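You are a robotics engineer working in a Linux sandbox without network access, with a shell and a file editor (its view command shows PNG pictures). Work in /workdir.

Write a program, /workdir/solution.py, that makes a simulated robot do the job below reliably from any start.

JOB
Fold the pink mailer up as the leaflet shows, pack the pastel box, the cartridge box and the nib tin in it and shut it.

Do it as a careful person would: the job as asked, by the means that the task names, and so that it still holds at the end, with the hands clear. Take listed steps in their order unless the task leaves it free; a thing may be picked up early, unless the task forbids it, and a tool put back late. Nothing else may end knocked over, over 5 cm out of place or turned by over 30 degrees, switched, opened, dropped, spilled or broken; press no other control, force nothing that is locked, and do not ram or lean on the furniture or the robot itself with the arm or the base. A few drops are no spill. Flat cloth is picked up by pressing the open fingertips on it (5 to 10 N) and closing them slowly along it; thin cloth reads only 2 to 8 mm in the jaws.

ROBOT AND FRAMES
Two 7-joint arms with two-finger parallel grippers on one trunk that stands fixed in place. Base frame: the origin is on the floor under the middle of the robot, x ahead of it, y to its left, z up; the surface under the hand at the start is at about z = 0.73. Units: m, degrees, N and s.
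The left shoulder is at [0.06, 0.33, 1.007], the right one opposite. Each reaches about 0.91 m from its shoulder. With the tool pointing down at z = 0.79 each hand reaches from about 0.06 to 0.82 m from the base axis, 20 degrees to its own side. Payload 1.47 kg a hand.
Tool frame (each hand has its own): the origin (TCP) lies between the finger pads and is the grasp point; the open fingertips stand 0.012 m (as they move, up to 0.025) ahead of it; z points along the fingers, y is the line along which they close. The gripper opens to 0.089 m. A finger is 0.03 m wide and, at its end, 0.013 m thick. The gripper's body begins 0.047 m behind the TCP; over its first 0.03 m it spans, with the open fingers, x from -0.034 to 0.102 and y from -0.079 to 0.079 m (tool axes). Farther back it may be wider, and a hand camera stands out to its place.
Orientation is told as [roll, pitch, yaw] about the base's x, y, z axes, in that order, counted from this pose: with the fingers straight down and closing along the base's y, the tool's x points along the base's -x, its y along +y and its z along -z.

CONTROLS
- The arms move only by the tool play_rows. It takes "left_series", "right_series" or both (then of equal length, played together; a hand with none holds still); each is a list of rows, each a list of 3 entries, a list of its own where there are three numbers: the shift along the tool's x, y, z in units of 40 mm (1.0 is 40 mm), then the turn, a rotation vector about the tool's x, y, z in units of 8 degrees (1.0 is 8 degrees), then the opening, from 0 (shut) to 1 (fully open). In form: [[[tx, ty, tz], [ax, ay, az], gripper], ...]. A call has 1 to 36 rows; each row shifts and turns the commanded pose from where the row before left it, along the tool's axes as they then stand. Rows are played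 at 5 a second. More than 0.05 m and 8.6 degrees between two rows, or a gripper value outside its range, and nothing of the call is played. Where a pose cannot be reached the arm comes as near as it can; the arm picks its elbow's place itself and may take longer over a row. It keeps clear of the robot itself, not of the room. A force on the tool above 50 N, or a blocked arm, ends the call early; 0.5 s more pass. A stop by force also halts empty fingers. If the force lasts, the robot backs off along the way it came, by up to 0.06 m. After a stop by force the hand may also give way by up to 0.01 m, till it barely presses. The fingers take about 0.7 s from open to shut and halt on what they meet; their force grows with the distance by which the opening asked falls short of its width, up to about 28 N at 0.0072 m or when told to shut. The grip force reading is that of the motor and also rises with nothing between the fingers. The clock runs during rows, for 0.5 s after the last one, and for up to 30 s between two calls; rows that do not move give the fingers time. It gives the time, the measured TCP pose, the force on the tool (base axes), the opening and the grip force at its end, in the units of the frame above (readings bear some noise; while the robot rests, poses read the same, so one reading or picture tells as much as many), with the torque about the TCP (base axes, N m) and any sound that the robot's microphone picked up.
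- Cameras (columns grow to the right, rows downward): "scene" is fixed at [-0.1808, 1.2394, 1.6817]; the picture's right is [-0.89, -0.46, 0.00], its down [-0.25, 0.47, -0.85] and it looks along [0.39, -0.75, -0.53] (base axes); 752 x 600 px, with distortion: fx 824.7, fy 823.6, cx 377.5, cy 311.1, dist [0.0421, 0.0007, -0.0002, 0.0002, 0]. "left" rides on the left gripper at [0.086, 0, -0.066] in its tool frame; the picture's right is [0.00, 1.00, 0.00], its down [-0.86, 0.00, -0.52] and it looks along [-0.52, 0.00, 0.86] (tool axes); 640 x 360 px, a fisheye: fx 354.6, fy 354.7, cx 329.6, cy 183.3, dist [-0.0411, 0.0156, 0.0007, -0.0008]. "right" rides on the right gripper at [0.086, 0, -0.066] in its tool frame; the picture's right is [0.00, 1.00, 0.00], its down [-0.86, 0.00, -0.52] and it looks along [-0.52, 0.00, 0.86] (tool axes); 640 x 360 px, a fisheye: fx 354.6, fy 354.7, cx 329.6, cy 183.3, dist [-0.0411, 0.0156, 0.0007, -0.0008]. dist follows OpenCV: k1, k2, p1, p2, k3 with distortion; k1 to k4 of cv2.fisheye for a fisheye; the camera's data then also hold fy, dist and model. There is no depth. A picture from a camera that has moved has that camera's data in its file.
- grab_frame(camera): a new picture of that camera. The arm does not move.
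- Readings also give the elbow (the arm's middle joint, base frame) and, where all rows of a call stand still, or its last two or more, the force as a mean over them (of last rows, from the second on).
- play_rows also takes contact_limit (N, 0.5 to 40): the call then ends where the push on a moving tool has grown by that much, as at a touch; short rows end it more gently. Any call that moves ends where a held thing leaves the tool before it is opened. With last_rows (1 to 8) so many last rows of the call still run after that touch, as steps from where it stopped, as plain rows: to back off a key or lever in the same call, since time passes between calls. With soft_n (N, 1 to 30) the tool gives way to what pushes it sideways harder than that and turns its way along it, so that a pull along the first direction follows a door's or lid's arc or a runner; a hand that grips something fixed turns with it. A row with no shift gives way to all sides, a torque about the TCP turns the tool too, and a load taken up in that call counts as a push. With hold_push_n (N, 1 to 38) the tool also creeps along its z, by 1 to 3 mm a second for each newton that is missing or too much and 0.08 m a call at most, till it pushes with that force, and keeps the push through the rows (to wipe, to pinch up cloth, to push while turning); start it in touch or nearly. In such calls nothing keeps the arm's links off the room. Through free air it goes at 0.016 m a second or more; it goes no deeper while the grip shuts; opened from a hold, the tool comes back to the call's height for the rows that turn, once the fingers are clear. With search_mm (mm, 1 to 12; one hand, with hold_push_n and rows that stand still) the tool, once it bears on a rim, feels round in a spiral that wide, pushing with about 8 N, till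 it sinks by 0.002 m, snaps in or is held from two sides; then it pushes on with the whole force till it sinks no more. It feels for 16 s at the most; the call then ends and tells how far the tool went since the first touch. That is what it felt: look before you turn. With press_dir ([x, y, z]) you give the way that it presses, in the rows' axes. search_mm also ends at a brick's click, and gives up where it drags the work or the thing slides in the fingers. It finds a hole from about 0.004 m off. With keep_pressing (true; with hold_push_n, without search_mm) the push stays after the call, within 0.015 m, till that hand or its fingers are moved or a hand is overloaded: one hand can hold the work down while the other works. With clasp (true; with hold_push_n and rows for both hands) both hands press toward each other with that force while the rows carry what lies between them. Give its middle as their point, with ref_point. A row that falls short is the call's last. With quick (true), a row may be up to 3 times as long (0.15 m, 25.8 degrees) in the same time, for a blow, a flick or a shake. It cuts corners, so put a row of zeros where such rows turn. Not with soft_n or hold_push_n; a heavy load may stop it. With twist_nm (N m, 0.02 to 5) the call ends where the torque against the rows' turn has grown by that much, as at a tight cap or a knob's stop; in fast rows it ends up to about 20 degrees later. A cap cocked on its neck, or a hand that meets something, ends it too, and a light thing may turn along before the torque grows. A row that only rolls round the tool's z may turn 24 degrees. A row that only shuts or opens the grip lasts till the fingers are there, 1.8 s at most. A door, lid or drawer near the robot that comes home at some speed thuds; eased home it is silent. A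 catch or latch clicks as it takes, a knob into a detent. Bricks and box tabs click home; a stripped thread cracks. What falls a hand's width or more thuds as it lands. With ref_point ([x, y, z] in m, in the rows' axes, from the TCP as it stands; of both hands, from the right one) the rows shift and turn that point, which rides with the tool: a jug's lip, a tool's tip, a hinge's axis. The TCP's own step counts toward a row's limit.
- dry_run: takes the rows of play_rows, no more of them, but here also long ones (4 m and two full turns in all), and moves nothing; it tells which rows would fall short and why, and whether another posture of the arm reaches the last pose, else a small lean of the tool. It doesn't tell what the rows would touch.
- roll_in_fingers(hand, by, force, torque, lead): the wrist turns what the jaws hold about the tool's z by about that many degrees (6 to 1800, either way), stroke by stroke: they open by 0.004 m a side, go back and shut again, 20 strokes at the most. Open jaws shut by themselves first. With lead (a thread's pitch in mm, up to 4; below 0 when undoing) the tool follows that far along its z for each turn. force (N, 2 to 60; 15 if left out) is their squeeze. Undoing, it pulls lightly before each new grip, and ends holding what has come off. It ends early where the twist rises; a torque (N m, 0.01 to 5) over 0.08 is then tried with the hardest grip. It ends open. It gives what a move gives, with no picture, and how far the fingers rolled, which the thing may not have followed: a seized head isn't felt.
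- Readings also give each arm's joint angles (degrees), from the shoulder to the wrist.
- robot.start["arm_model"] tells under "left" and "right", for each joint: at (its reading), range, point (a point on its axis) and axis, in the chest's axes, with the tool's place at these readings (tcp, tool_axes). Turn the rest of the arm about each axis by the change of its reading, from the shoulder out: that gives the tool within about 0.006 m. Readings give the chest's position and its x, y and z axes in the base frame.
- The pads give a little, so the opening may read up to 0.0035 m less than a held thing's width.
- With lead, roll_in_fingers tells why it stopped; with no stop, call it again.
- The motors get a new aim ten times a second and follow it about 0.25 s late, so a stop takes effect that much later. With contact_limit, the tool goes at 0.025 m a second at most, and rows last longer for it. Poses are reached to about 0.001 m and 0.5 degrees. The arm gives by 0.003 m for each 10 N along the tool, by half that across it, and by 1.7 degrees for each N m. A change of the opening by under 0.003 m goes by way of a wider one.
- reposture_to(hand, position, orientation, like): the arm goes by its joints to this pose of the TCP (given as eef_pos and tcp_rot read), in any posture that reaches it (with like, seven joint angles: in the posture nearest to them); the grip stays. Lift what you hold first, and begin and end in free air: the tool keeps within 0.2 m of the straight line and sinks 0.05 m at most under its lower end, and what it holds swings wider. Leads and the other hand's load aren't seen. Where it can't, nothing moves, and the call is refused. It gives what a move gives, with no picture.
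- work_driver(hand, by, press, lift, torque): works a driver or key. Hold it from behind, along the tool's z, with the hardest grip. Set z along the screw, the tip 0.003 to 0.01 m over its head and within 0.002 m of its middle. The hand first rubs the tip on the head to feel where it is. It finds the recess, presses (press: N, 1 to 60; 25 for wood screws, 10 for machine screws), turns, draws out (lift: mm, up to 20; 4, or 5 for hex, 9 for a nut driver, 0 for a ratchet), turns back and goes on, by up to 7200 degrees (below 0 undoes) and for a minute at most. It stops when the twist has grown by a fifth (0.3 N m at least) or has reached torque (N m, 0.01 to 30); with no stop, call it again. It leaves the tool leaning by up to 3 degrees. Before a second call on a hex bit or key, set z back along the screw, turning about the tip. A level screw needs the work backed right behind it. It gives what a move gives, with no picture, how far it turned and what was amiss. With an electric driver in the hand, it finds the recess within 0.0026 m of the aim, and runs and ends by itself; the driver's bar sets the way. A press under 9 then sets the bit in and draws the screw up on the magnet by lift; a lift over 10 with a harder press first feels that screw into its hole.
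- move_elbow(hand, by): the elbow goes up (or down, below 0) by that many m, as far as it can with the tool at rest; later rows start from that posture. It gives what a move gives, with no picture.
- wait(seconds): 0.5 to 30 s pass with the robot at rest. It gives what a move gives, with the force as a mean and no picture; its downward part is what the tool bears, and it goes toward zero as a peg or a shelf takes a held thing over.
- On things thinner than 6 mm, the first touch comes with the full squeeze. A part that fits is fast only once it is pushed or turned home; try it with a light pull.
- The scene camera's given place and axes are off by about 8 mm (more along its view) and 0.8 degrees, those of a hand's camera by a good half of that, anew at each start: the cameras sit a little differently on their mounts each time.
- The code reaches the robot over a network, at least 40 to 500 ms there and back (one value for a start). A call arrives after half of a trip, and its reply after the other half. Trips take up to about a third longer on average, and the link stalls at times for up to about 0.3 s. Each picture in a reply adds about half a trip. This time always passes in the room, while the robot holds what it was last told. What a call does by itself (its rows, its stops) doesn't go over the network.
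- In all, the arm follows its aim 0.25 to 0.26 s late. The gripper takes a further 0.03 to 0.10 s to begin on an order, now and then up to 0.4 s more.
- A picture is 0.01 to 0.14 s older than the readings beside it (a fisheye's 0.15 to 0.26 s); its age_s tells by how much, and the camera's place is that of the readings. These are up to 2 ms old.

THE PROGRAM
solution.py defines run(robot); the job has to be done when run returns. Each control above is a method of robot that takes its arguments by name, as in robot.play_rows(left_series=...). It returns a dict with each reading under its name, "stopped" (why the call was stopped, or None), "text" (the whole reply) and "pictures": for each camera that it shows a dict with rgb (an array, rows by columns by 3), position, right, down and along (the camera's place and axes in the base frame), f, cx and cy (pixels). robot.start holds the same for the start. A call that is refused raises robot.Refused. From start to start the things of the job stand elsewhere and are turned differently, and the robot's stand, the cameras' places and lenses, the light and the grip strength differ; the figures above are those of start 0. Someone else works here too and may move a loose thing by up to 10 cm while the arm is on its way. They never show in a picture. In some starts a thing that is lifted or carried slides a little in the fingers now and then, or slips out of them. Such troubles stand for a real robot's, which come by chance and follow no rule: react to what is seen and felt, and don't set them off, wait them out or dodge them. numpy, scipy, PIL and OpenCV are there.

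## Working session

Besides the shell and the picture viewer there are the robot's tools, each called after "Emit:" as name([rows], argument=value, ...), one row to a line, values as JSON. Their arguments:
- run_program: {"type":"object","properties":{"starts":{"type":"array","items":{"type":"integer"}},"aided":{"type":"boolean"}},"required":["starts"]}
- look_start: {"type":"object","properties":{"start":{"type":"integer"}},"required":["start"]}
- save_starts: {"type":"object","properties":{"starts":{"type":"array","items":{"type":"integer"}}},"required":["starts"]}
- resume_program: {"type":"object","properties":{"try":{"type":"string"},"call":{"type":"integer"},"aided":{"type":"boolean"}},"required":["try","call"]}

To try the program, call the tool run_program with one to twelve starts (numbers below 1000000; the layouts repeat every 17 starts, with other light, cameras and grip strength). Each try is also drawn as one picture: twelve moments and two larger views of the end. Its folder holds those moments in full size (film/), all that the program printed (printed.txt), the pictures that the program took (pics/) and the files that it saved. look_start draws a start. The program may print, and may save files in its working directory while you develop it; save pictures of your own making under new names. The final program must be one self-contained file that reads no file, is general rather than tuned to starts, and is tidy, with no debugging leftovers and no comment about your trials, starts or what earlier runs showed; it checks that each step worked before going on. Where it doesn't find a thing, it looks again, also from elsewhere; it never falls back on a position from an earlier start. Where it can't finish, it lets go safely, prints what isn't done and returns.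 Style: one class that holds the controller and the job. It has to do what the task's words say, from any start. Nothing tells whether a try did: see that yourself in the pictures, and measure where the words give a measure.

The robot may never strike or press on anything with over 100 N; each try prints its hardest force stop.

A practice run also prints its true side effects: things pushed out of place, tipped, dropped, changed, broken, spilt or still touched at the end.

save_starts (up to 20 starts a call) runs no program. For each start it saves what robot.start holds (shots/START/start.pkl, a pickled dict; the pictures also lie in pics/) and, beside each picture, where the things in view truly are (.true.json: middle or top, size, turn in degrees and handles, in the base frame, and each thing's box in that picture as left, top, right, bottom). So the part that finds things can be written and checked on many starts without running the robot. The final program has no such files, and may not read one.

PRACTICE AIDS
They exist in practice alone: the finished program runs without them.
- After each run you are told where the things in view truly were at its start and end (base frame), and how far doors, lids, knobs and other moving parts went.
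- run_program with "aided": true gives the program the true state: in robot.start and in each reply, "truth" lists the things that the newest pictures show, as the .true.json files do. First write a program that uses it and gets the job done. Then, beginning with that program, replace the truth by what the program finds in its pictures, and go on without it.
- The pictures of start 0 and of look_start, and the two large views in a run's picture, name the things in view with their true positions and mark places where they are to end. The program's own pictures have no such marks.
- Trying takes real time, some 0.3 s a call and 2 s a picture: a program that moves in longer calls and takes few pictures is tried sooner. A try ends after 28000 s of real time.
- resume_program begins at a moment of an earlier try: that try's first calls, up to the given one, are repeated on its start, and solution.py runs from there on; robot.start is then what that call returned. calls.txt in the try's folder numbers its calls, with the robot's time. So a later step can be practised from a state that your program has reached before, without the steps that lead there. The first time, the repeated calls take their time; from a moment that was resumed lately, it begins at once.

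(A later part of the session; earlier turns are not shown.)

```bash
cd /workdir; sed -n 1,480p job.py
```

```text
import re
from collections import namedtuple
from itertools import product

import cv2
import numpy as np
from scipy import ndimage
from scipy.optimize import minimize
from scipy.spatial.transform import Rotation

Pose = namedtuple('Pose', 'p R gap step', defaults=(25,))
Frame = namedtuple('Frame', 'origin axes')
Picture = namedtuple('Picture', 'hand lens camera tint kind blush')

HANDS = ('left', 'right')
OTHER = {'left': 'right', 'right': 'left'}
SIDE = {'left': -1, 'right': 1}
SHOULDER = {'left': np.array([60., 330., 0.]), 'right': np.array([60., -330., 0.])}
UP = np.array([0., 0., 1.])
TOOL_DOWN = np.diag([-1., 1., -1.])
OPEN = 88.8
CARD = 2.6

THINGS = {'pastel box': (78, 50, 18), 'cartridge box': (58, 40, 17), 'nib tin': (60, 36, 17)}

# The flat blank in mm: x to its right side, y toward its lid, from the middle of its floor.
# Each panel has its parent and its outline, which runs anticlockwise and begins with the crease.
PANELS = {
    'floor': (None, [(-88, -49), (88, -49), (88, 49), (-88, 49)]),
    'front wall': ('floor', [(85, -49), (-85, -49), (-85, -104), (-10, -104), (-7, -97), (0, -94), (7, -97), (10, -104),
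                             (85, -104)]),
    'back wall': ('floor', [(-85, 49), (85, 49), (85, 104), (-85, 104)]),
    'lid': ('back wall', [(-77.3, 104), (77.3, 104), (77.3, 198.5), (-77.3, 198.5)]),
    'tuck': ('lid', [(-73, 198.5), (73, 198.5), (73, 228), (70.5, 238), (63, 245.5), (53, 248), (-53, 248), (-63, 245.5),
                     (-70.5, 238), (-73, 228)]),
    'right front ear': ('front wall', [(85, -51.5), (85, -102), (106, -100.5), (130, -85), (130, -56), (126, -52)]),
    'right back ear': ('back wall', [(85, 102), (85, 51.5), (126, 52), (130, 56), (130, 85), (106, 100.5)]),
    'right outer wall': ('floor', [(88, 50), (88, -50), (143, -50), (143, 50)]),
    'right wall top': ('right outer wall', [(143, 46.5), (143, -46.5), (150, -46.5), (150, 46.5)]),
    'right inner wall': ('right wall top', [(150, 46.5), (150, -46.5), (203.5, -43), (203.5, -10), (205.5, -9), (205.5, 9),
                                            (203.5, 10), (203.5, 43)]),
    'right wing': ('lid', [(77.3, 192), (77.3, 107), (92, 110), (107, 124), (123.5, 148), (123.5, 177)])}
PANELS.update({name.replace('right', 'left'):
               (parent.replace('right', 'left'), [(-x, y) for x, y in ring[1::-1] + ring[:1:-1]])
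               for name, (parent, ring) in PANELS.items() if 'right' in name})
HALF_OUTLINE = [(85, -104), (85, -102), (106, -100.5), (130, -85), (130, -51), (143, -50), (150, -46.5), (203.5, -43),
                (203.5, 43), (150, 46.5), (143, 50), (130, 51), (130, 85), (106, 100.5), (85, 103), (77.3, 107),
                (92, 110), (107, 124), (123.5, 148), (123.5, 177), (77.3, 192), (73, 198.5), (73, 228), (67, 242),
                (53, 248)]
OUTLINE = np.array(HALF_OUTLINE + [(-x, y) for x, y in HALF_OUTLINE[::-1]])
# Where a finger can push the blank: x, y, the middle heading of the push and how far it may stray from that.
PINS = [(145, 57.3, 225, 45), (145, -57.3, 135, 45), (112, 108, 182, 42), (92.3, 198.8, 216, 36), (183, 51.5, 266, 10),
        (183, -51.5, 94, 10), (45, -110.8, 90, 10), (30, 254.8, 270, 10), (218.5, 28, 180, 10), (218.5, -28, 180, 10)]
BALANCE = 49j
GYRATION = 122
CELL = 4
MAP_CORNER = 100 - 800j
MAP_SHAPE = (250, 400)
MAP = MAP_CORNER + CELL * (np.arange(MAP_SHAPE[0])[:, None] + 0.5 + 1j * (np.arange(MAP_SHAPE[1]) + 0.5))


def require(condition, trouble):
    if not condition:
        raise RuntimeError(trouble)


def vec(*values):
    return np.array(values, float)


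def cos(angle):
    return np.cos(np.radians(angle))


def sin(angle):
    return np.sin(np.radians(angle))


def heading(angle):
    return vec(cos(angle), sin(angle), 0)


def azimuth(v):
    return np.degrees(np.arctan2(v[1], v[0]))


def wrap(angle):
    return (angle + 180) % 360 - 180


def flat(v):
    """A point or direction as a complex number in the table's plane."""
    return complex(v[0], v[1])


def turn(axis, angle):
    return Rotation.from_rotvec(np.asarray(axis, float) * angle, degrees=True).as_matrix()


def rotvec(R):
    return Rotation.from_matrix(R).as_rotvec(degrees=True)


def ahead(gap):
    """How far the fingertips stand ahead of the TCP at this opening."""
    return np.sqrt(55 ** 2 - (gap / 2 - 8.9) ** 2) - 29.85


def tip(pose):
    return pose.p + pose.R[:, 2] * ahead(pose.gap)


def shifted(pose, by, step=25):
    return Pose(pose.p + by, pose.R, pose.gap, step)


def point(frame, *local):
    return frame.origin + frame.axes @ vec(*local)


def inner(frame, x, y, angle):
    """A frame that stands at (x, y) of another, turned by the angle."""
    return Frame(point(frame, x, y, 0), frame.axes @ turn(UP, angle))


def stance(frame, spot, camera, lean=(0, 0), gap=0, part=(0, 0), step=25):
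    """The pose that puts a part of the fingertips (an offset from their middle) on a spot of the frame.

    camera is the heading of the camera's side, lean how far the wrist leans toward the frame's x and y.
    """
    side, up = frame.axes @ heading(camera), frame.axes[:, 2]
    tilt = turn(np.cross(up, frame.axes @ vec(*lean, 0)), 1)
    R = tilt @ np.stack([side, np.cross(side, up), -up], 1)
    return Pose(point(frame, *spot) - tilt @ frame.axes @ vec(*part, 0) - R[:, 2] * ahead(gap), R, gap, step)


def swung(pose, hinge, angle, step=25):
    """The pose carried round a crease: the frame's y axis, turning from its x toward its z."""
    spin, pivot = turn(np.cross(hinge.axes[:, 0], hinge.axes[:, 2]), angle), point(hinge, 0, 0, CARD / 2)
    return Pose(pivot + spin @ (pose.p - pivot), spin @ pose.R, pose.gap, step)


def on_flap(angle, length, depth):
    """Where an upright finger's inner edge stands to hold a flap at this angle, reaching so deep past its end."""
    reach = (length * cos(angle), length * sin(angle) - depth) if angle < 90 else \
        ((length - depth) * cos(angle), (length - depth) * sin(angle))
    return reach[0] + CARD / 2 * sin(angle), 0, reach[1] + CARD / 2 * (1 - cos(angle))


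def along_outline(corners, spacing):
    """Evenly spaced points round a polygon, as complex numbers."""
    ring = np.r_[corners, corners[:1]] @ (1, 1j)
    run = np.r_[0, np.cumsum(abs(np.diff(ring)))]
    return np.interp(np.arange(0, run[-1], spacing), run, ring)


def footprint(frame, outline, margin=0):
    """The cells of the map that an outline in this frame covers, or comes within the margin of."""
    cells = (flat(frame.origin) + flat(frame.axes[:, 0]) * (outline @ (1, 1j)) - MAP_CORNER) / CELL
    mask = cv2.fillPoly(np.zeros(MAP_SHAPE, np.uint8), [np.c_[cells.imag, cells.real].astype(np.int32)], 1)
    return distances(mask > 0) <= margin


def sample_map(chart, spots):
    cells = (np.asarray(spots) - MAP_CORNER) / CELL
    return chart[np.clip(cells.real.astype(int), 0, MAP_SHAPE[0] - 1), np.clip(cells.imag.astype(int), 0, MAP_SHAPE[1] - 1)]


def distances(mask):
    return CELL * ndimage.distance_transform_edt(~mask)


def base_of(name):
    return vec((1, 1), (1, -1), (-1, -1), (-1, 1)) * THINGS[name][:2] / 2


def edge_marks(spacing):
    """Points along all panels' edges: each one's panel, its place and the edge's direction."""
    marks = []
    for number, (_, ring) in enumerate(PANELS.values()):
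        for a, b in zip(ring, ring[1:] + ring[:1]):
            edge = vec(*b, 0) - vec(*a, 0)
            count = max(1, round(np.linalg.norm(edge) / spacing))
            marks += [(number, vec(*a, 0) + edge * (k + 0.5) / count, edge / np.linalg.norm(edge)) for k in range(count)]
    return [np.array(column) for column in zip(*marks)]


MARK_PANEL, MARK_PLACE, MARK_WAY = edge_marks(5)


def panel_frames(box, folds):
    """The origins and axes that carry the flat panels to their places, for these angles of the creases."""
    frames = {None: Frame(point(box, 0, 0, CARD / 2), box.axes)}
    for name, (parent, ring) in PANELS.items():
        start, crease = vec(*ring[0], 0), vec(*ring[1], 0) - vec(*ring[0], 0)
        frames[name] = frames[parent]
        if folds.get(name):
            spin = turn(crease / np.linalg.norm(crease), folds[name])
            frames[name] = Frame(point(frames[parent], *(start - spin @ start)), frames[parent].axes @ spin)
    return Frame(*(np.array(column[1:]) for column in zip(*frames.values())))


def project(picture, mount, points):
    """The pixels of points in a hand's fisheye, whose mount is off by this shift and turn."""
    f, fy, cx, cy, dist = picture.lens
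    seen = ((points - picture.camera.origin) @ picture.camera.axes - mount[:3]) @ turn(mount[3:], 1)
    radius = np.hypot(seen[..., 0], seen[..., 1]) + 1e-9
    angle = np.arctan2(radius, seen[..., 2])
    angle *= np.polyval([*dist[::-1], 1], np.minimum(angle, 1.4) ** 2)
    return seen[..., :2] * (angle / radius)[..., None] * (f, fy) + (cx, cy)


def mark_pixels(picture, mount, frames, ahead_by=0):
    """Where the edge marks show, each on the face turned to the camera, and which face that is."""
    facing = np.sign(((picture.camera.origin - frames.origin) * frames.axes[:, :, 2]).sum(1))[MARK_PANEL]
    places = MARK_PLACE + ahead_by * MARK_WAY + np.outer(facing, UP * CARD / 2)
    return project(picture, mount, frames.origin[MARK_PANEL] + np.einsum('nij,nj->ni', frames.axes[MARK_PANEL], places)), facing


def silhouette(picture, pixels):
    mask = np.zeros(picture.kind.shape, np.uint8)
    for number in range(len(PANELS)):
        cv2.fillPoly(mask, [np.round(8 * pixels[MARK_PANEL == number]).astype(np.int32)], 1, shift=3)
    return mask


def sample(image, pixels, order=0):
    return ndimage.map_coordinates(image, [pixels[..., 1], pixels[..., 0]], order=order)


def match_edges(picture, mount, frames, reach):
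    """Pairs marks on the mailer's silhouette with steps from pink to wood: gives the marks, normals and pixels."""
    pixels, facing = mark_pixels(picture, mount, frames)
    way = mark_pixels(picture, mount, frames, 1)[0] - pixels
    normals = way[:, ::-1] * (-1, 1) * (facing / np.linalg.norm(way, axis=1))[:, None]
    mask = silhouette(picture, pixels)
    marks = np.flatnonzero(sum(sample(mask, pixels + k * normals) for k in (2.5, 4, 6)) == 0)
    offsets = np.arange(-reach - 6, reach + 7)
    lines = pixels[marks, None] + offsets[:, None] * normals[marks, None]
    kind, blush = sample(picture.kind, lines), sample(picture.blush, lines, 1)
    slope = np.maximum(0, np.roll(blush, 1, 1) - np.roll(blush, -1, 1))
    step = (np.roll(kind, 3, 1) > 0) & (np.roll(kind, -5, 1) < 0) & (abs(offsets) <= reach)
    merit = step * slope * (1 - 0.5 * (offsets / reach) ** 2)
    around = slope ** 2 * (abs(offsets - offsets[merit.argmax(1), None]) <= 2)
    found = merit.max(1, initial=0) > 0
    marks, shift = marks[found], around[found] @ offsets / around[found].sum(1)
    return marks, normals[marks], pixels[marks] + shift[:, None] * normals[marks]


def coloured(picture, name):
    """The pixels that have a thing's colour."""
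    red, blue, light = np.moveaxis(picture.tint, -1, 0)
    return {'pastel box': (blue > 0.45) & (red < -0.26) & (light > -1.2),
            'cartridge box': (red > -0.33) & ((blue < -0.28) | (red < -0.11) & (blue < 0.2) & (light > 0.3)) & (red < 0.05),
            'nib tin': (red < -0.44) & (blue < 0.27) & (light > -1)}[name]


def pushes():
    """Each push of the blank: the finger's spot, its way in, the push's direction and the blank's turn per mm."""
    found = []
    for x, y, middle, spread in PINS:
        for angle in np.linspace(middle - spread, middle + spread, 2 * (spread // 10) + 1):
            push = np.array([complex(x, y), complex(cos(middle), sin(middle)), complex(cos(angle), sin(angle))])
            found += [push, -push.conj()]
    spot, inward, direction = np.array(found).T
    return spot, inward, direction, ((spot - BALANCE).conj() * direction).imag / GYRATION ** 2


def pushed(middle, yaw, direction, curve, length):
    """Where a push leaves the blank's middle of balance, and its yaw in radians."""
    swing = curve * length
    return middle + direction * np.exp(1j * (yaw + swing / 2)) * length * np.sinc(swing / 2 / np.pi), yaw + swing


class MailerJob:
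    def __init__(self, robot):
        self.robot = robot
        self.reply = robot.start
        self.aim = {hand: self.measured(hand) for hand in HANDS}
        self.table = Frame(vec(0, 0, 730), np.eye(3))
        self.wood = {}
        self.mount = {hand: np.zeros(6) for hand in HANDS}
        self.box = None
        self.folds = {}
        self.things = {}
        self.parked = set()
        self.busy = set()
        self.load = {}
        self.clicks = 0
        self.lid_lean = 6

    # Controller

    def measured(self, hand):
        R = Rotation.from_euler('xyz', self.reply[hand + '_tcp_rot'], degrees=True).as_matrix() @ TOOL_DOWN
        return Pose(1000 * vec(*self.reply[hand + '_eef_pos']), R, 1000 * self.reply[hand + '_finger_gap'])

    def force(self, hand):
        return vec(*self.reply.get(hand + '_mean force', self.reply[hand + '_contact_force']))

    def route(self, hand, poses, swing=6):
        """One pose a row, from the present aim through the given poses."""
        path = [self.aim[hand]]
        for goal in poses:
            start = path[-1]
            spin = rotvec(start.R.T @ goal.R)
            rows = max(np.linalg.norm(goal.p - start.p) / goal.step, np.linalg.norm(spin) / swing)
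            rows = max(1, int(np.ceil(rows - 1e-3)))
            path += [Pose(start.p + (goal.p - start.p) * k / rows, start.R @ turn(spin, k / rows), goal.gap, goal.step)
                     for k in range(1, rows + 1)]
        return path[1:]

    def rows(self, hand, path):
        return [[(a.R.T @ (b.p - a.p) / 40).tolist(), (rotvec(a.R.T @ b.R) / 8).tolist(),
                 float(np.clip(b.gap / OPEN, 0, 1))] for a, b in zip([self.aim[hand]] + path, path)]

    def send(self, hand, path, **options):
        """Plays the rows; gives why they ended early, if they did."""
        self.reply = self.robot.play_rows(**{hand + '_series': self.rows(hand, path)}, **options)
        stopped = self.reply['stopped']
        self.clicks += 'click' in self.reply['text']
        if stopped:
            self.aim[OTHER[hand]] = self.measured(OTHER[hand])._replace(gap=self.aim[OTHER[hand]].gap)
        if stopped or 'short by' in self.reply['text']:
            self.aim[hand] = self.measured(hand)._replace(gap=path[-1].gap)
            return stopped or 'out of reach'
        self.aim[hand] = path[-1]
        return None

    def move(self, hand, *poses, swing=6, rest=0, **options):
        """Moves through the poses; gives None, or why the hand did not get there.

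        Any stop slackens both hands, so a holding hand then takes up its aim again. The move goes on where card only slid
        off a finger, and once after a jolt from a loose thing.
        """
        path, jolts = self.route(hand, poses, swing), 0
        path += [path[-1]] * rest
        for _ in range(12):
            holding = self.aim[OTHER[hand]]
            trouble = self.send(hand, path[:36], **options)
            stopped, text = self.reply['stopped'], self.reply['text']
            if stopped and OTHER[hand] in self.busy:
                self.send(OTHER[hand], self.route(OTHER[hand], [holding._replace(step=5)]))
            if hand in self.load and abs(self.measured(hand).gap - self.load[hand]) > 6:
                del self.load[hand]
                return 'dropped'
            row = re.search(r'row (\d+).*(left the tool|after the stop\);)', text) if stopped else None
            jolts += bool(row) and row[2] != 'left the tool'
            if row and jolts < 2:
                remaining = path[min(int(row[1]), len(path)) - 1:]
                path = self.route(hand, [remaining[0]._replace(step=min(8, remaining[0].step))], swing) + remaining[1:]
            elif stopped or len(path) <= 36:
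                return trouble
            else:
                path = self.route(hand, path[36:], swing)
        return 'stopped again and again'

    def home(self, hand, pose):
        """Goes to a pose in free air by the joints, in the arm's natural posture."""
        outward = azimuth(pose.p - SHOULDER[hand])
        like = [SIDE[hand] * outward, 10, 0, 120, 0, 50, -SIDE[hand] * wrap(azimuth(pose.R[:, 0]) - outward)]
        angles = Rotation.from_matrix(pose.R @ TOOL_DOWN).as_euler('xyz', degrees=True)
        self.reply = self.robot.reposture_to(hand=hand, position=(pose.p / 1000).tolist(),
                                             orientation=angles.tolist(), like=like)
        self.aim[hand] = pose._replace(gap=self.aim[hand].gap)

    def upright(self, hand, pose, height):
        axis = np.cross(pose.R[:, 2], -UP)
        R = turn(axis / max(np.linalg.norm(axis), 1e-9), np.degrees(np.arccos(min(1, -pose.R[2, 2])))) @ pose.R
        spot = tip(pose)
        spot[2] = max(spot[2], self.table.origin[2] + height)
        reach = (spot - SHOULDER[hand]) * (1, 1, 0)
        spot -= reach * max(0, 1 - (700 - max(0, spot[2] - 830) / 3) / np.linalg.norm(reach))
        return Pose(spot + UP * ahead(pose.gap), R, pose.gap, 50)

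    def fly(self, hand, goal, height, later=0, rest=0):
        """Rises to the height, turns the way that the wrist allows, crosses over and eases down to the goal."""
        a, b = self.upright(hand, self.aim[hand], height), self.upright(hand, goal, height)
        out_a, out_b = azimuth(a.p - SHOULDER[hand]), azimuth(b.p - SHOULDER[hand])
        twist = -SIDE[hand] * self.reply[hand + '_joint angles'][6]
        twist += wrap(azimuth(a.R[:, 0]) - out_a - twist)
        spin = wrap(azimuth(b.R[:, 0]) + later - out_b) - later - twist + wrap(out_b - out_a)
        rows = int(max(1, np.ceil(abs(spin) / 22), np.ceil(np.linalg.norm(b.p - a.p) / 50)))
        across = [Pose(a.p + (b.p - a.p) * k / rows, turn(UP, spin * k / rows) @ a.R, goal.gap, 50)
                  for k in range(1, rows + 1)]
        drop = tip(b)[2] - tip(goal)[2]
        down = [shifted(goal, UP * rise, 45) for rise in (drop, 70, 40, 20, 7, 0) if rise <= drop + 1e-6]
        trouble = self.move(hand, a, a, *across, *down, swing=22.5, rest=rest, quick=True)
        if tip(goal)[2] > self.table.origin[2] + 270 and self.splayed(hand, 24 if abs(goal.p[1]) > 400 else 45):
            self.home(hand, goal)
        return trouble

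    def splayed(self, hand, limit):
        """Whether the upper arm has rolled so far from its natural posture that joints may run out of range."""
        return abs(self.reply[hand + '_joint angles'][2]) > limit

    def trim(self, hand, pose):
        """Stands truly at a pose in free air; gives the offset of the aim that this takes."""
        offset = np.zeros(3)
        for _ in range(3):
            self.move(hand, shifted(pose, offset, pose.step), rest=1)
            miss = pose.p - self.measured(hand).p
            if np.linalg.norm(miss) < 1.2:
                break
            offset += np.clip(miss, -5, 5)
        return offset

    def land(self, hand, pose, sink):
        """The poses that set the fingers down gently and push them in by sink, without a sideways thrust."""
        back = heading(azimuth(SHOULDER[hand] - pose.p))
        return [shifted(pose, 5 * UP, 8), shifted(pose, -2 * UP, 2), shifted(pose, (0.3 * back - UP) * sink, 2.5)]

    def hold(self, hand, pose, height, push=28):
        """Pins the card to the table with the shut fingers."""
        self.busy.add(hand)
        self.fly(hand, shifted(pose, -100 * pose.R[:, 2]), height)
        self.move(hand, shifted(pose, -20 * pose.R[:, 2], 20), *self.land(hand, pose, 5), rest=1)
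        for tries in range(6):
            felt = self.force(hand)
            if tries > 1 and abs(felt[2] - push) < 5:
                break
            more = vec(felt[0] / 4, felt[1] / 4, (felt[2] - push) / 3)
            self.move(hand, shifted(self.aim[hand], np.clip(more, -6, 6), 2.5), rest=1)

    def dwell(self, seconds):
        """A crease takes its set only if it is held for a while."""
        self.reply = self.robot.wait(seconds=seconds)

    def press(self, hand, toward, newtons, give=0.4, most=12):
        """Moves on toward something till it pushes back with this force; tells whether it does."""
        for _ in range(6):
            missing = newtons + self.force(hand) @ toward
            if abs(missing) < max(1, 0.2 * newtons):
                return True
            more = np.clip(missing * give, -3, min(3, most))
            most -= more
            if abs(more) < 0.2 or self.move(hand, shifted(self.aim[hand], toward * more, 1.5), rest=2):
                break
        return False

    # Seeing

    def picture(self, hand):
        return self.develop(hand, self.robot.grab_frame(camera=hand)['pictures'][hand])

    def develop(self, hand, shot):
        """Tells each pixel's tint against the table's wood, and whether it is pink (1), wood (-1) or neither."""
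        rgb = shot['rgb'].astype(np.float32) + 4
        red, green, blue = np.moveaxis(np.log(cv2.GaussianBlur(rgb, (0, 0), 0.8)), -1, 0)
        tint = np.dstack([red - green, blue - green, green])
        if hand not in self.wood:
            self.wood[hand] = np.median(tint[(red - blue > 0.35) & (green - blue > 0.12) & (red - green > 0.08)], 0)
        tint -= self.wood[hand]
        lit = tint[..., 2] > -1.1
        pink = lit & (abs(tint[..., 0] - 0.15) < 0.25) & (abs(tint[..., 1] - 0.39) < 0.19)
        wood = lit & (abs(tint[..., 0] - 0.03) < 0.14) & (abs(tint[..., 1]) < 0.18)
        camera = Frame(1000 * vec(*shot['position']), np.c_[shot['right'], shot['down'], shot['along']])
        return Picture(hand, [shot[key] for key in ('f', 'fy', 'cx', 'cy', 'dist')], camera, tint,
                       pink.astype(np.int8) - wood, rgb[..., 2] - rgb[..., 1] * np.exp(self.wood[hand][1]))

    def from_above(self, picture, image, height=0):
        """An image of the picture's size, laid out on the map of the table."""
        spots = np.dstack([MAP.real, MAP.imag, np.full(MAP_SHAPE, self.table.origin[2] + height)])
        return sample(image, project(picture, self.mount[picture.hand], spots))

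    def agreement(self, pictures, box, folds):
        """How many more pink pixels than wood pixels the mailer would cover."""
        frames = panel_frames(box, folds)
        return sum(int(p.kind[silhouette(p, mark_pixels(p, self.mount[p.hand], frames)[0]) > 0].sum()) for p in pictures)

    def search(self, pictures, guesses):
        """The mailer's rough place: the best that a climb from any of the guesses (x, y, yaw) leads to."""
        def climb(guess, rounds):
            return minimize(lambda place: -self.agreement(pictures, inner(self.table, *place), self.folds), guess,
                            method='Nelder-Mead', options={'maxfev': rounds, 'xatol': 1, 'fatol': 50, 'initial_simplex':
                                                           guess + np.r_[np.zeros((1, 3)), np.diag([30, 30, 12])]})
        best = min((climb(vec(*guess), 45) for guess in guesses), key=lambda result: result.fun)
        return inner(self.table, *climb(best.x, 120).x)

    def fit(self, sittings, slack=None, calibrate=False):
```

```bash
cd /workdir; sed -n 480,930p job.py
```

```text
    def fit(self, sittings, slack=None, calibrate=False):
        """Fits the mailer's edges to pictures; gives the share of found edges that agree, and its place's doubt in mm.

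        Each sitting is a rough place and the pictures taken of it there; the last one tells where it is now.
        slack holds how many degrees each crease may be off. With calibrate, the cameras' mounts are fitted too.
        """
        slack = slack or {}
        places = [(*box.origin[:2], azimuth(box.axes[:, 0])) for box, _ in sittings]
        state = np.r_[self.mount['left'], self.mount['right'], [self.folds.get(name, 0) for name in slack], np.ravel(places)]
        expected = np.r_[np.zeros(12), state[12:]]
        spread = np.r_[([4] * 3 + [0.45] * 3) * 2, list(slack.values()), [15, 15, 6] * len(places)]
        free = np.arange(0 if calibrate else 12, len(state))

        def views(state):
            folds = {**self.folds, **dict(zip(slack, state[12:]))}
            for place, (_, pictures) in zip(state[12 + len(slack):].reshape(-1, 3), sittings):
                frames = panel_frames(inner(self.table, *place), folds)
                yield from ((p, state[:12].reshape(2, 6)[HANDS.index(p.hand)], frames) for p in pictures)

        def misses(state):
            return np.concatenate([((mark_pixels(*view)[0][marks] - pixels) * normals).sum(1)
                                   for view, (marks, normals, pixels) in zip(views(state), matches)])
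        for reach in (18, 14, 10, 7, 5, 4, 4):
            matches = [match_edges(*view, reach) for view in views(state)]
            miss = misses(state)
            slopes = np.stack([misses(state + 0.1 * (np.arange(len(state)) == k)) - miss for k in free], 1) / 0.1
            step = np.zeros(len(free))
            for _ in range(4):
                weight = 1 / (1 + ((miss + slopes @ step) * 5 / reach) ** 2)
                doubt = np.linalg.inv((slopes.T * weight) @ slopes + np.diag(spread[free] ** -2.))
                step = -doubt @ ((slopes.T * weight) @ miss + ((state - expected) / spread ** 2)[free])
            state[free] += step
        self.mount = dict(zip(HANDS, state[:12].reshape(2, 6)))
        self.folds.update(zip(slack, state[12:]))
        self.box = inner(self.table, *state[-3:])
        self.debug = state, matches, misses(state), np.sqrt(np.diag(doubt))
        matches = [match_edges(*view, 14) for view in views(state)]
        miss = misses(state)
        return (abs(miss) < 2).sum() / (len(miss) + 1), np.sqrt(np.diag(doubt)[-3:] @ (1, 1, 2))

    def find_thing(self, pictures, name, likeness=0.75, rise=0):
        """A thing's frame on the table, from the coloured patch that is most like its silhouette; None if none is."""
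        size = vec(*THINGS[name])
        corners = np.array([(x, y, z) for x, y in base_of(name) for z in (rise, rise + size[2])])
        best = likeness, None
        for picture in pictures:
            mask = cv2.morphologyEx(coloured(picture, name).astype(np.uint8), cv2.MORPH_CLOSE, np.ones((5, 5), np.uint8))
            count, labels = cv2.connectedComponents(mask)
            spread = self.from_above(picture, labels, size[2])
            for label in np.flatnonzero(abs(np.bincount(spread.ravel()) * CELL ** 2 / size[0] / size[1] - 1.35) < 0.7):
                hull = cv2.convexHull(np.argwhere(labels == label)[:, ::-1].astype(np.float32))
                middle = MAP[spread == label].mean()

                def unlikeness(place):
                    frame = inner(self.table, *place)
                    pixels = project(picture, self.mount[picture.hand], frame.origin + corners @ frame.axes.T)
                    outline = cv2.convexHull(pixels.astype(np.float32))
                    shared = cv2.intersectConvexConvex(hull, outline)[0]
                    return -shared / (cv2.contourArea(hull) + cv2.contourArea(outline) - shared)
                guess = min((vec(middle.real, middle.imag, yaw) for yaw in range(0, 180, 10)), key=unlikeness)
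                result = minimize(unlikeness, guess, method='Nelder-Mead', options={
                    'xatol': 0.1, 'initial_simplex': guess + np.r_[np.zeros((1, 3)), np.diag([4, 4, 6])]})
                if -result.fun > best[0]:
                    best = -result.fun, inner(self.table, *result.x)
        self.debug = best[0]
        return best[1]

    def snap(self, hand, pose, height):
        """Takes a picture from this pose, with the fingers open and the hand at rest."""
        self.fly(hand, pose._replace(gap=OPEN), height, rest=2)
        return self.picture(hand)

    def circle(self, middle, height):
        """Three pairs of pictures of the table round a spot, each pair with the hands turned another way."""
        pairs = []
        for along, camera in ((-170, 180), (0, 90), (70, 0)):
            for hand in HANDS:
                spot = (np.clip(middle.real + along, 310, 570), middle.imag - 175 * SIDE[hand], height)
                self.fly(hand, stance(self.table, spot, -SIDE[hand] * camera, gap=OPEN), height, rest=2)
            pairs.append([self.picture(hand) for hand in HANDS])
        return pairs

    def find_blank(self, pictures):
        """The flat blank's rough place, wherever it lies."""
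        labels, count = ndimage.label(sum(self.from_above(p, p.kind) for p in pictures) > 0)
        require(count, 'the mailer is not to be seen')
        middle = MAP[labels == 1 + np.bincount(labels.ravel())[1:].argmax()].mean()
        origins = {yaw: middle - BALANCE * flat(heading(yaw)) for yaw in range(0, 360, 45)}
        return self.search(pictures, [(origin.real, origin.imag, yaw) for yaw, origin in origins.items()])

    def calibrate(self, middle, height):
        """Finds the flat blank, and by it how the cameras truly sit on the hands; gives the pictures."""
        for _ in range(3):
            pairs = self.circle(middle, height)
            guess = self.find_blank(pairs[0] + pairs[1])
            sittings = [(self.search(pair, [(*guess.origin[:2], azimuth(guess.axes[:, 0]))]), pair) for pair in pairs]
            share, doubt = self.fit(sittings, calibrate=True)
            if share > 0.8 and doubt < 2:
                return sum(pairs, [])
            self.mount = {hand: np.zeros(6) for hand in HANDS}
            middle, height = (middle + flat(guess.origin)) / 2, 300
        raise RuntimeError('the flat mailer was not found')

    def bare_table(self, pictures, height):
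        """The cells of the map where most pictures show wood or the blank at this height."""
        blank, votes = footprint(self.box, OUTLINE, 40), 0
        for picture in pictures:
            dark = ndimage.label(picture.tint[..., 2] < -0.8)[0]
            fingers = ndimage.binary_dilation(np.isin(dark, dark[-1][dark[-1] > 0]), iterations=4)
            kind = self.from_above(picture, picture.kind, height)
            votes += self.from_above(picture, ~fingers, height) * np.where((kind < 0) | (kind > 0) & blank, 1, -1)
        return votes > 0

    def survey(self):
        """Finds the blank and the things, the table's front edge and all that stands in the way on it."""
        pictures = self.calibrate(500 - 65j, 300)
        for name in THINGS:
            self.things[name] = self.find_thing(pictures, name) or self.seek(name)
        table = ndimage.binary_opening(self.bare_table(pictures, 0), np.ones((4, 4)))
        self.edge = np.median(MAP.real[table.argmax(0), 0][abs(MAP.imag[0] + 65) < 300]) - CELL / 2
        free = self.bare_table(pictures, 8) | (MAP.real < self.edge + 24) | footprint(self.box, OUTLINE)
        for name, frame in self.things.items():
            free |= footprint(frame, base_of(name), 16)
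        self.blocked = ndimage.binary_opening(~free, np.ones((3, 3)))

    def seek(self, name, near=None):
        """Looks for a thing near where it was, and then all over the table."""
        spots = [] if near is None else [('left', near)]
        spots += [(hand, complex(x, -y * SIDE[hand])) for hand in HANDS for y in (100, 340) for x in (400, 620)]
        for hand, spot in spots:
            if hand in self.busy:
                continue
            frame = self.find_thing([self.overlook(hand, spot)], name)
            if frame:
                return frame
        raise RuntimeError(f'the {name} was not found')

    def overlook(self, hand, spot, height=280):
        """A picture of the table round a spot, from high on the hand's own side."""
        reach = spot - 90j * SIDE[hand] - flat(SHOULDER[hand])
        spot = flat(SHOULDER[hand]) + reach * np.clip(abs(reach), 300, 590) / abs(reach)
        self.make_way(OTHER[hand])
        return self.snap(hand, stance(self.table, (spot.real, spot.imag, height), -90 * SIDE[hand]), height)

    def make_way(self, hand):
        """Takes an idle hand far to its own side."""
        rest = stance(self.table, (400, -430 * SIDE[hand], 280), -90 * SIDE[hand], gap=OPEN)
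        if hand not in self.busy and np.linalg.norm(self.aim[hand].p - rest.p) > 20:
            self.fly(hand, rest, 280)

    def locate(self, hand, creases=(), y=-70):
        """Looks at the mailer from beside it: measures these creases and corrects its place."""
        if self.splayed(hand, 55):
            self.make_way(hand)
        for lift in (0, 60, 110):
            pose = stance(self.half(hand), (140 + lift / 3, y, 185 + lift), y / 2)
            pictures = [self.snap(hand, pose, 110)]
            guess, known = self.box, dict(self.folds)
            for name in creases:
                self.folds[name] = max(self.folds[name] + np.arange(-120, 16, 5), key=lambda angle: self.agreement(
                    pictures, guess, {**self.folds, name: max(angle, -20)}) - 4 * abs(angle - self.folds[name]))
            if lift:
                guess = self.search(pictures, [(*guess.origin[:2], azimuth(guess.axes[:, 0]))])
            share, doubt = self.fit([(guess, pictures)], {name: 8 for name in self.folds})
            if share > 0.7 and doubt < 2.5:
                self.folds = {**known, **{name: self.folds[name] for name in creases}}
                return
            self.box, self.folds = guess, known
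        raise RuntimeError('the mailer was lost from sight')

    # Carrying the things

    def grip_pose(self, frame, size, grip, gap, rise=0, step=25):
        """The jaws across a thing's upper part; grip is their place along it and their lean along and across it."""
        along, lean, roll = grip
        height = max(size[2] - 8, 3 + 15 * sin(abs(lean)) + (size[1] / 2 + 20) * sin(abs(roll)))
        return stance(frame, (along, 0, height + rise), 0, (lean, roll), gap, step=step)

    def strain(self, hand, pose):
        """By how much a pose at the table overtaxes the arm or crowds the room, roughly in mm."""
        wrist = flat(tip(pose) - 295 * pose.R[:, 2] - SHOULDER[hand])
        twist = wrap(azimuth(pose.R[:, 0]) - np.angle(wrist, True))
        lens = flat(pose.p + pose.R @ (100, 0, -70))
        crowded = 40 - self.clearance(np.array(lens)) if lens.real > pose.p[0] + 30 else 0
        return sum(max(0, excess) for excess in (abs(wrist) - 685, 270 - abs(wrist), 2 * (abs(twist) - 150), crowded))

    def reckon_room(self, without=None):
        blocked = self.blocked.copy()
        for name, frame in self.things.items():
            if name != without:
                blocked |= footprint(frame, base_of(name))
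        self.room = distances(blocked)

    def parking(self, name, hand):
        """How well each cell of the map suits for a thing to wait in while the mailer is folded: 0 at best."""
        self.reckon_room(name)
        margins = [self.clearance(MAP + 30) - 46, self.clearance(MAP - 30) - 46, self.room - 60, MAP.real - self.edge - 80,
                   distances(footprint(self.box, OUTLINE)) - 70, sample_map(distances(self.blocked), MAP - 100j) - 30]
        for arm in {'left', hand}:
            reach = abs(MAP - 40j - flat(SHOULDER[arm]))
            margins += [685 - reach, reach - 320]
        apart = np.minimum(abs(MAP - self.site), abs(MAP - self.bench)) - 295
        return np.minimum(0, np.min(margins, 0)) + np.minimum(0, apart) * (1 if hand == 'left' else 0.02)

    def packing_grip(self, name):
        """The thing's frame, turned the better way for the grip by which it is packed, that grip and its strain."""
        size = THINGS[name]
        grip = size[0] / 2 - 20, 12, 0
        return min(((frame, grip, self.strain('left', self.grip_pose(frame, size, grip, OPEN)))
                    for frame in (inner(self.things[name], 0, 0, flip) for flip in (0, 180))), key=lambda option: option[2])

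    def plan_parking(self, name):
        """The hand, the frames from and to, and the grip that move a thing out of the way with the least strain."""
        size, options = THINGS[name], []
        for hand in HANDS:
            merit = self.parking(name, hand) - 0.01 * abs(MAP - flat(self.things[name].origin))
            spot = MAP.ravel()[merit.argmax()]
            for flip, yaw, lean, roll in product((0, 180), (-90, 90), (0, 12, -12, 22, -22, 30, -30), (0, 8, -8)):
                ends = inner(self.things[name], 0, 0, flip), inner(self.table, spot.real, spot.imag, yaw)
                cost = sum(self.strain(hand, self.grip_pose(end, size, (0, lean, roll), OPEN)) for end in ends)
                options.append((cost + 0.3 * abs(lean) + 2 * abs(roll) + 50 * (hand == 'right'), hand, *ends, (0, lean, roll)))
        return min(options, key=lambda option: option[0])[1:]

    def pick(self, hand, name, frame, grip, height):
        """Looks at a thing from close above and grips it; tells whether it is in the fingers."""
        size = THINGS[name]
        above = self.grip_pose(frame, size, (grip[0], 0, 0), OPEN, 105)
        if self.strain(hand, above) > 0:
            above = self.grip_pose(frame, size, grip, OPEN, 105)
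        seen = self.find_thing([self.snap(hand, above, height)], name)
        self.things[name] = seen or self.seek(name, flat(frame.origin))
        twist = wrap(2 * (azimuth(self.things[name].axes[:, 0]) - azimuth(frame.axes[:, 0]))) / 2
        if not seen or np.linalg.norm(seen.origin - frame.origin) > 20 or abs(twist) > 15:
            return False
        frame = Frame(seen.origin, frame.axes @ turn(UP, twist))
        self.move(hand, self.grip_pose(frame, size, grip, size[1] + 22, 60), self.grip_pose(frame, size, grip, size[1] + 22, 20))
        if not self.move(hand, self.grip_pose(frame, size, grip, size[1] + 22, step=5), contact_limit=8):
            self.move(hand, *(self.grip_pose(frame, size, grip, size[1] + slack) for slack in (8, -12)), rest=3)
            self.load[hand] = size[1]
            self.move(hand, shifted(self.aim[hand], 8 * UP, 8), shifted(self.aim[hand], 40 * UP, 16))
            if hand in self.load:
                return True
        self.move(hand, shifted(self.aim[hand]._replace(gap=size[1] + 22), 60 * UP, 15))
        return False

    def set_down(self, hand, frame, size, grip, rise):
        """Lowers the held thing to this height, or till it touches, and opens the fingers."""
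        offset = self.trim(hand, self.grip_pose(frame, size, grip, size[1] - 12, 22))
        self.move(hand, shifted(self.grip_pose(frame, size, grip, size[1] - 12, rise), offset, 4), contact_limit=6)
        self.load.pop(hand, None)
        loose = self.aim[hand]._replace(gap=size[1] + 7)
        self.move(hand, loose, loose, loose, shifted(loose, 16 * UP, 8))

    def clear_site(self):
        """Moves each thing that lies in the way, or lies badly for packing, to where it can wait."""
        for _ in range(12):
            astray = [name for name, frame in self.things.items()
                      if name not in self.parked and (sample_map(self.parking(name, 'left'), flat(frame.origin)) < -8
                                                      or self.packing_grip(name)[2] > 10)]
            if not astray:
                return
            self.park(max(astray, key=lambda name: self.things[name].origin[0]))
        raise RuntimeError('the things could not be cleared out of the way')

    def park(self, name):
        hand, start, goal, grip = self.plan_parking(name)
        size = THINGS[name]
        self.make_way(OTHER[hand])
        if self.pick(hand, name, start, grip, 120):
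            if not self.fly(hand, self.grip_pose(goal, size, grip, size[1] - 12, 22), 90):
                self.set_down(hand, goal, size, grip, 0.5 + abs(grip[2]) / 3)
            seen = self.find_thing([self.snap(hand, self.grip_pose(goal, size, (0, 0, 0), OPEN, 110), 100)], name)
            self.things[name] = seen or self.seek(name, (flat(start.origin) + flat(goal.origin)) / 2)
            if hand == 'left' and np.linalg.norm(self.things[name].origin - goal.origin) < 15:
                self.parked.add(name)

    def stow(self, name, grip, x, rise):
        """Carries the held thing in under the tuck, and sets it down where the jaws have room."""
        size = THINGS[name]

        def place(x, y):
            return Frame(point(self.box, x, y, CARD), self.box.axes @ turn(UP, -90))

        def held(x, y, rise):
            return self.grip_pose(place(x, y), size, grip, size[1] - 12, rise, 20)
        entry, depth = size[0] / 2 - 48, min(3, size[0] / 2 - 32)
        if not (self.fly('left', held(-235, -30, 75), 90) or
                self.move('left', held(-140, -44, 75), held(x, -44, 75), held(x, entry, 70), held(x, entry, 32), held(x, depth, 22))):
            self.set_down('left', place(x, depth), size, grip, rise)
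        self.leave_box()

    def leave_box(self):
        x, y, z = (tip(self.aim['left']) - self.box.origin) @ self.box.axes
        if abs(x) < 160 and abs(y) < 100:
            self.move('left', *(stance(self.box, spot, -90, (0, -12), self.aim['left'].gap)
                                for spot in ((x, min(y, -25), max(z, 45)), (x, -35, max(z, 80)), (x, -80, 110))))

    def packed_at(self, name):
        """Looks down into the mailer; gives from where to where a thing reaches across it, or None if it is not in there."""
        frame = self.find_thing([self.snap('left', stance(self.box, (0, 10, 205), -90), 205)], name, 0.6, CARD)
        if frame:
            corners = np.array([point(frame, x, y, 0) - self.box.origin for x, y in base_of(name)]) @ self.box.axes
            if all(abs(corners.mean(0)[:2]) < (66, 36)):
                return vec(corners[:, 0].min(), corners[:, 0].max())
        return None

    def shove(self, name, start, goal):
        """Slides a thing's inner side from start to goal with the shut fingers, turned so that their taper meets it squarely."""
        offset, outward = np.zeros(3), np.sign(goal - start)

        def finger(x, back, depth, step=4):
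            spot = (x - outward * back, -20, CARD + THINGS[name][2] - depth)
            return shifted(stance(self.box, spot, -90 - 6 * outward, (0, -12), 0, (0, -15)), offset, step)
        self.fly('left', stance(self.box, (min(start, 0), -80, 110), -90, (0, -12)), 205)
        self.move('left', shifted(finger(start, 9, -60), -10 * self.box.axes[:, 1]), finger(start, 9, -15, 15))
        offset = self.trim('left', finger(start, 9, -4))
        self.move('left', finger(start, 9, 4.5), finger(start, 2, 5), finger(start, 4, 8), finger(goal, 10, 8, 5), rest=1)
        self.move('left', finger(goal, 15, 8), finger(goal, 15, -8, 8))
        self.leave_box()

    # Placing the blank

    def leaflet_foot(self):
        """A frame on the foot of what stands behind the blank, x pointing into it, and the blank's outline in that frame."""
        rim = flat(self.box.origin) + flat(self.box.axes[:, 0]) * along_outline(OUTLINE, 4)
        corner = rim[rim.real.argmax()]
        behind = self.blocked & (MAP.real > corner.real - 70) | (MAP.real > corner.real + 100)
        border = MAP[behind.argmax(0), range(MAP_SHAPE[1])][abs(MAP.imag[0] - corner.imag) < 140]
        clear, yaw = max((np.percentile(((border - corner) / flat(heading(yaw))).real, 20), yaw) for yaw in range(-9, 10))
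        foot = corner + clear * flat(heading(yaw))
        return inner(self.table, foot.real, foot.imag, yaw), (rim - foot) / flat(heading(yaw))

    def free_blank(self, foot, rim):
        """Squeezes the blank's corner out from under the leaflet, between two fingers that slide along its foot."""
        near, deepest = rim.imag[rim.real > -28], rim.imag[rim.real > rim.real.max() - 16]
        starts = {'left': near.max() + 28, 'right': near.min() - 28}
        ends = {hand: (deepest.min() + deepest.max()) / 2 - 38 * SIDE[hand] for hand in HANDS}

        def finger(hand, y):
            reach = flat(SHOULDER[hand] - point(foot, 0, y, 0))
            way = 180 + SIDE[hand] * max(18, SIDE[hand] * np.angle(-reach, True))
            lean = np.interp(abs(reach), (840, 950), (32, 56))
            x = np.interp(lean, (32, 56), (-18, -7)) - max(0, 10 - abs(y - starts[hand]) / 2)
            return stance(foot, (x, y, 0), way - 180, lean * heading(way)[:2], 0, 15 * heading(way)[:2], 2)
        for hand in HANDS:
            self.make_way(hand)
        for hand in HANDS:
            pose = finger(hand, starts[hand])
            self.fly(hand, shifted(pose, vec(-20, 0, 40)), 150)
            self.move(hand, shifted(pose, 12 * UP, 12), *self.land(hand, pose, 2), rest=1)
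        places = dict(starts)
        for hand in HANDS * 70:
            left = {each: SIDE[each] * (ends[each] - places[each]) for each in HANDS}
            if max(left.values()) < 1:
                break
            felt = self.force(hand) @ foot.axes
            drag = -SIDE[hand] * felt[1]
            advance = min(left[hand], np.clip((30 - drag) / 3, -2, 4) * left[hand] / max(left.values()))
            places[hand] += SIDE[hand] * advance
            pose = finger(hand, places[hand])
            sink = (pose.p - self.aim[hand].p)[2] + np.clip((12 + 0.5 * drag - felt[2]) / 3, -3, 3)
            if self.move(hand, shifted(pose, (0.3 * heading(azimuth(SHOULDER[hand] - pose.p)) - UP) * sink, 2), rest=2):
                places[hand] = ((tip(self.aim[hand]) - tip(pose)) @ foot.axes)[1] + places[hand]
        for hand in HANDS:
            pose = self.measured(hand)._replace(gap=0)
            self.move(hand, shifted(pose, vec(0, -8 * SIDE[hand], 4), 4), shifted(pose, vec(-40, -40 * SIDE[hand], 90)))

    def choose_site(self):
        """The front wall is to overhang the table's edge; the side flaps need finger room there and farther in."""
        self.room = distances(self.blocked)
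        near, far = self.edge + 80, max(480, self.edge + 80)
        rim = -1j * along_outline(OUTLINE, 16)
        swept = np.concatenate([near + rim] + [x + rim[rim.real < 105] for x in np.linspace(near, far, 4)])
        y = max(range(-260, 160, 4), key=lambda y: min(46, self.clearance(swept + 1j * y).min()) - 0.02 * abs(y + 25))
        self.site, self.bench = complex(near + BALANCE.imag, y), complex(far, y)

    def place_blank(self):
        """Pushes the blank to the site, with a look after each push."""
        for _ in range(24):
            self.reckon_room()
            if self.misplacement(*self.balance()) < 14:
                return
            push = self.plan_push()
            require(push, 'no push brings the blank to the front of the table')
            self.make_way(OTHER[push[0]])
            self.push_blank(*push)
            self.track_blank()
        raise RuntimeError('the blank did not come to the front of the table')

    def track_blank(self):
        middle = self.balance()[0]
        hand = min(HANDS, key=lambda hand: abs(middle - flat(SHOULDER[hand])))
        pictures = [self.overlook(hand, middle)]
        share, doubt = self.fit([(self.search(pictures, [(*self.box.origin[:2], azimuth(self.box.axes[:, 0]))]), pictures)])
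        if share < 0.8 or doubt > 2:
            self.calibrate(500 - 65j, 300)

    def clearance(self, spots):
        """How far spots of the table (complex numbers) are from things that must not be touched."""
        return sample_map(self.room, spots)

    def misplacement(self, middle, yaw):
        return np.hypot(abs(middle - self.site), 200 * np.angle(np.exp(1j * (yaw + np.pi / 2))))

    def balance(self):
        return complex(*point(self.box, 0, BALANCE.imag, 0)[:2]), np.radians(azimuth(self.box.axes[:, 0]))

    def plan_push(self):
        """The first push (hand, number, length) of a short series that brings the blank to the work site."""
        spot, inward, direction, curve = (v[None, :, None] for v in pushes())
        lengths = vec(0, 8, 16, 28, 44, 62, 82, 104, 128, 154, 182)
        rim = along_outline(OUTLINE, 24) - BALANCE
        middle, yaw = (np.array([v]) for v in self.balance())
        first, best = None, (np.inf, None)
        for depth in range(1, 8):
            middles, yaws = pushed(middle[:, None, None], yaw[:, None, None], direction, curve, lengths)
            spin = np.exp(1j * yaws)
            finger = middles + spin * (spot - BALANCE - 14 * inward * (lengths == 0))
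            room = self.clearance(middles[..., None] + spin[..., None] * rim).min(-1)
            free = (room >= np.minimum(room[..., :1], 14)) & (middles.real > self.edge + 70)
            free &= (self.clearance(finger) > 30) & (finger.real > max(self.edge, 240))
            reach = [abs(finger - complex(*SHOULDER[hand][:2])) for hand in HANDS]
            able = [np.logical_and.accumulate(free & (r > 240) & (r < 700), -1) for r in reach]
            cost = np.where((able[0] | able[1]) & (lengths > 0), self.misplacement(middles, yaws), np.inf).ravel()
            order = np.argsort(cost)[:np.isfinite(cost).sum()]
            if not len(order):
                break
            middles, yaws = middles.ravel()[order], yaws.ravel()[order]
            grain = max(6, min(30, cost[order[0]] / 4))
            cells = np.round(np.c_[middles.real, middles.imag, 150 * yaws] / grain)
            keep = np.sort(np.unique(cells, axis=0, return_index=True)[1])[:70]
            parent, number, length = np.unravel_index(order[keep], finger.shape)
            if first is None:
                left = able[0] & (~able[1] | (reach[0] < reach[1]))
                first = np.c_[~left[parent, number, length], number, lengths[length]]
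            else:
                first = first[parent]
            middle, yaw = middles[keep], yaws[keep]
            score = max(cost[order[0]], 8) + 6 * depth
            if score < best[0]:
                best = score, first[0]
            if cost[order[0]] < 12:
                break
        return None if best[1] is None else (HANDS[int(best[1][0])], int(best[1][1]), best[1][2])

    def push_blank(self, hand, number, length):
        spot, inward, direction, curve = (v[number] for v in pushes())
        middles, yaws = pushed(*self.balance(), direction, curve, np.linspace(0, length, int(length // 30) + 2))
        track = middles + np.exp(1j * yaws) * (spot - BALANCE)
        track = np.r_[track[0] - 14 * inward * np.exp(1j * yaws[0]), track]
        half = len(track) // 2
```

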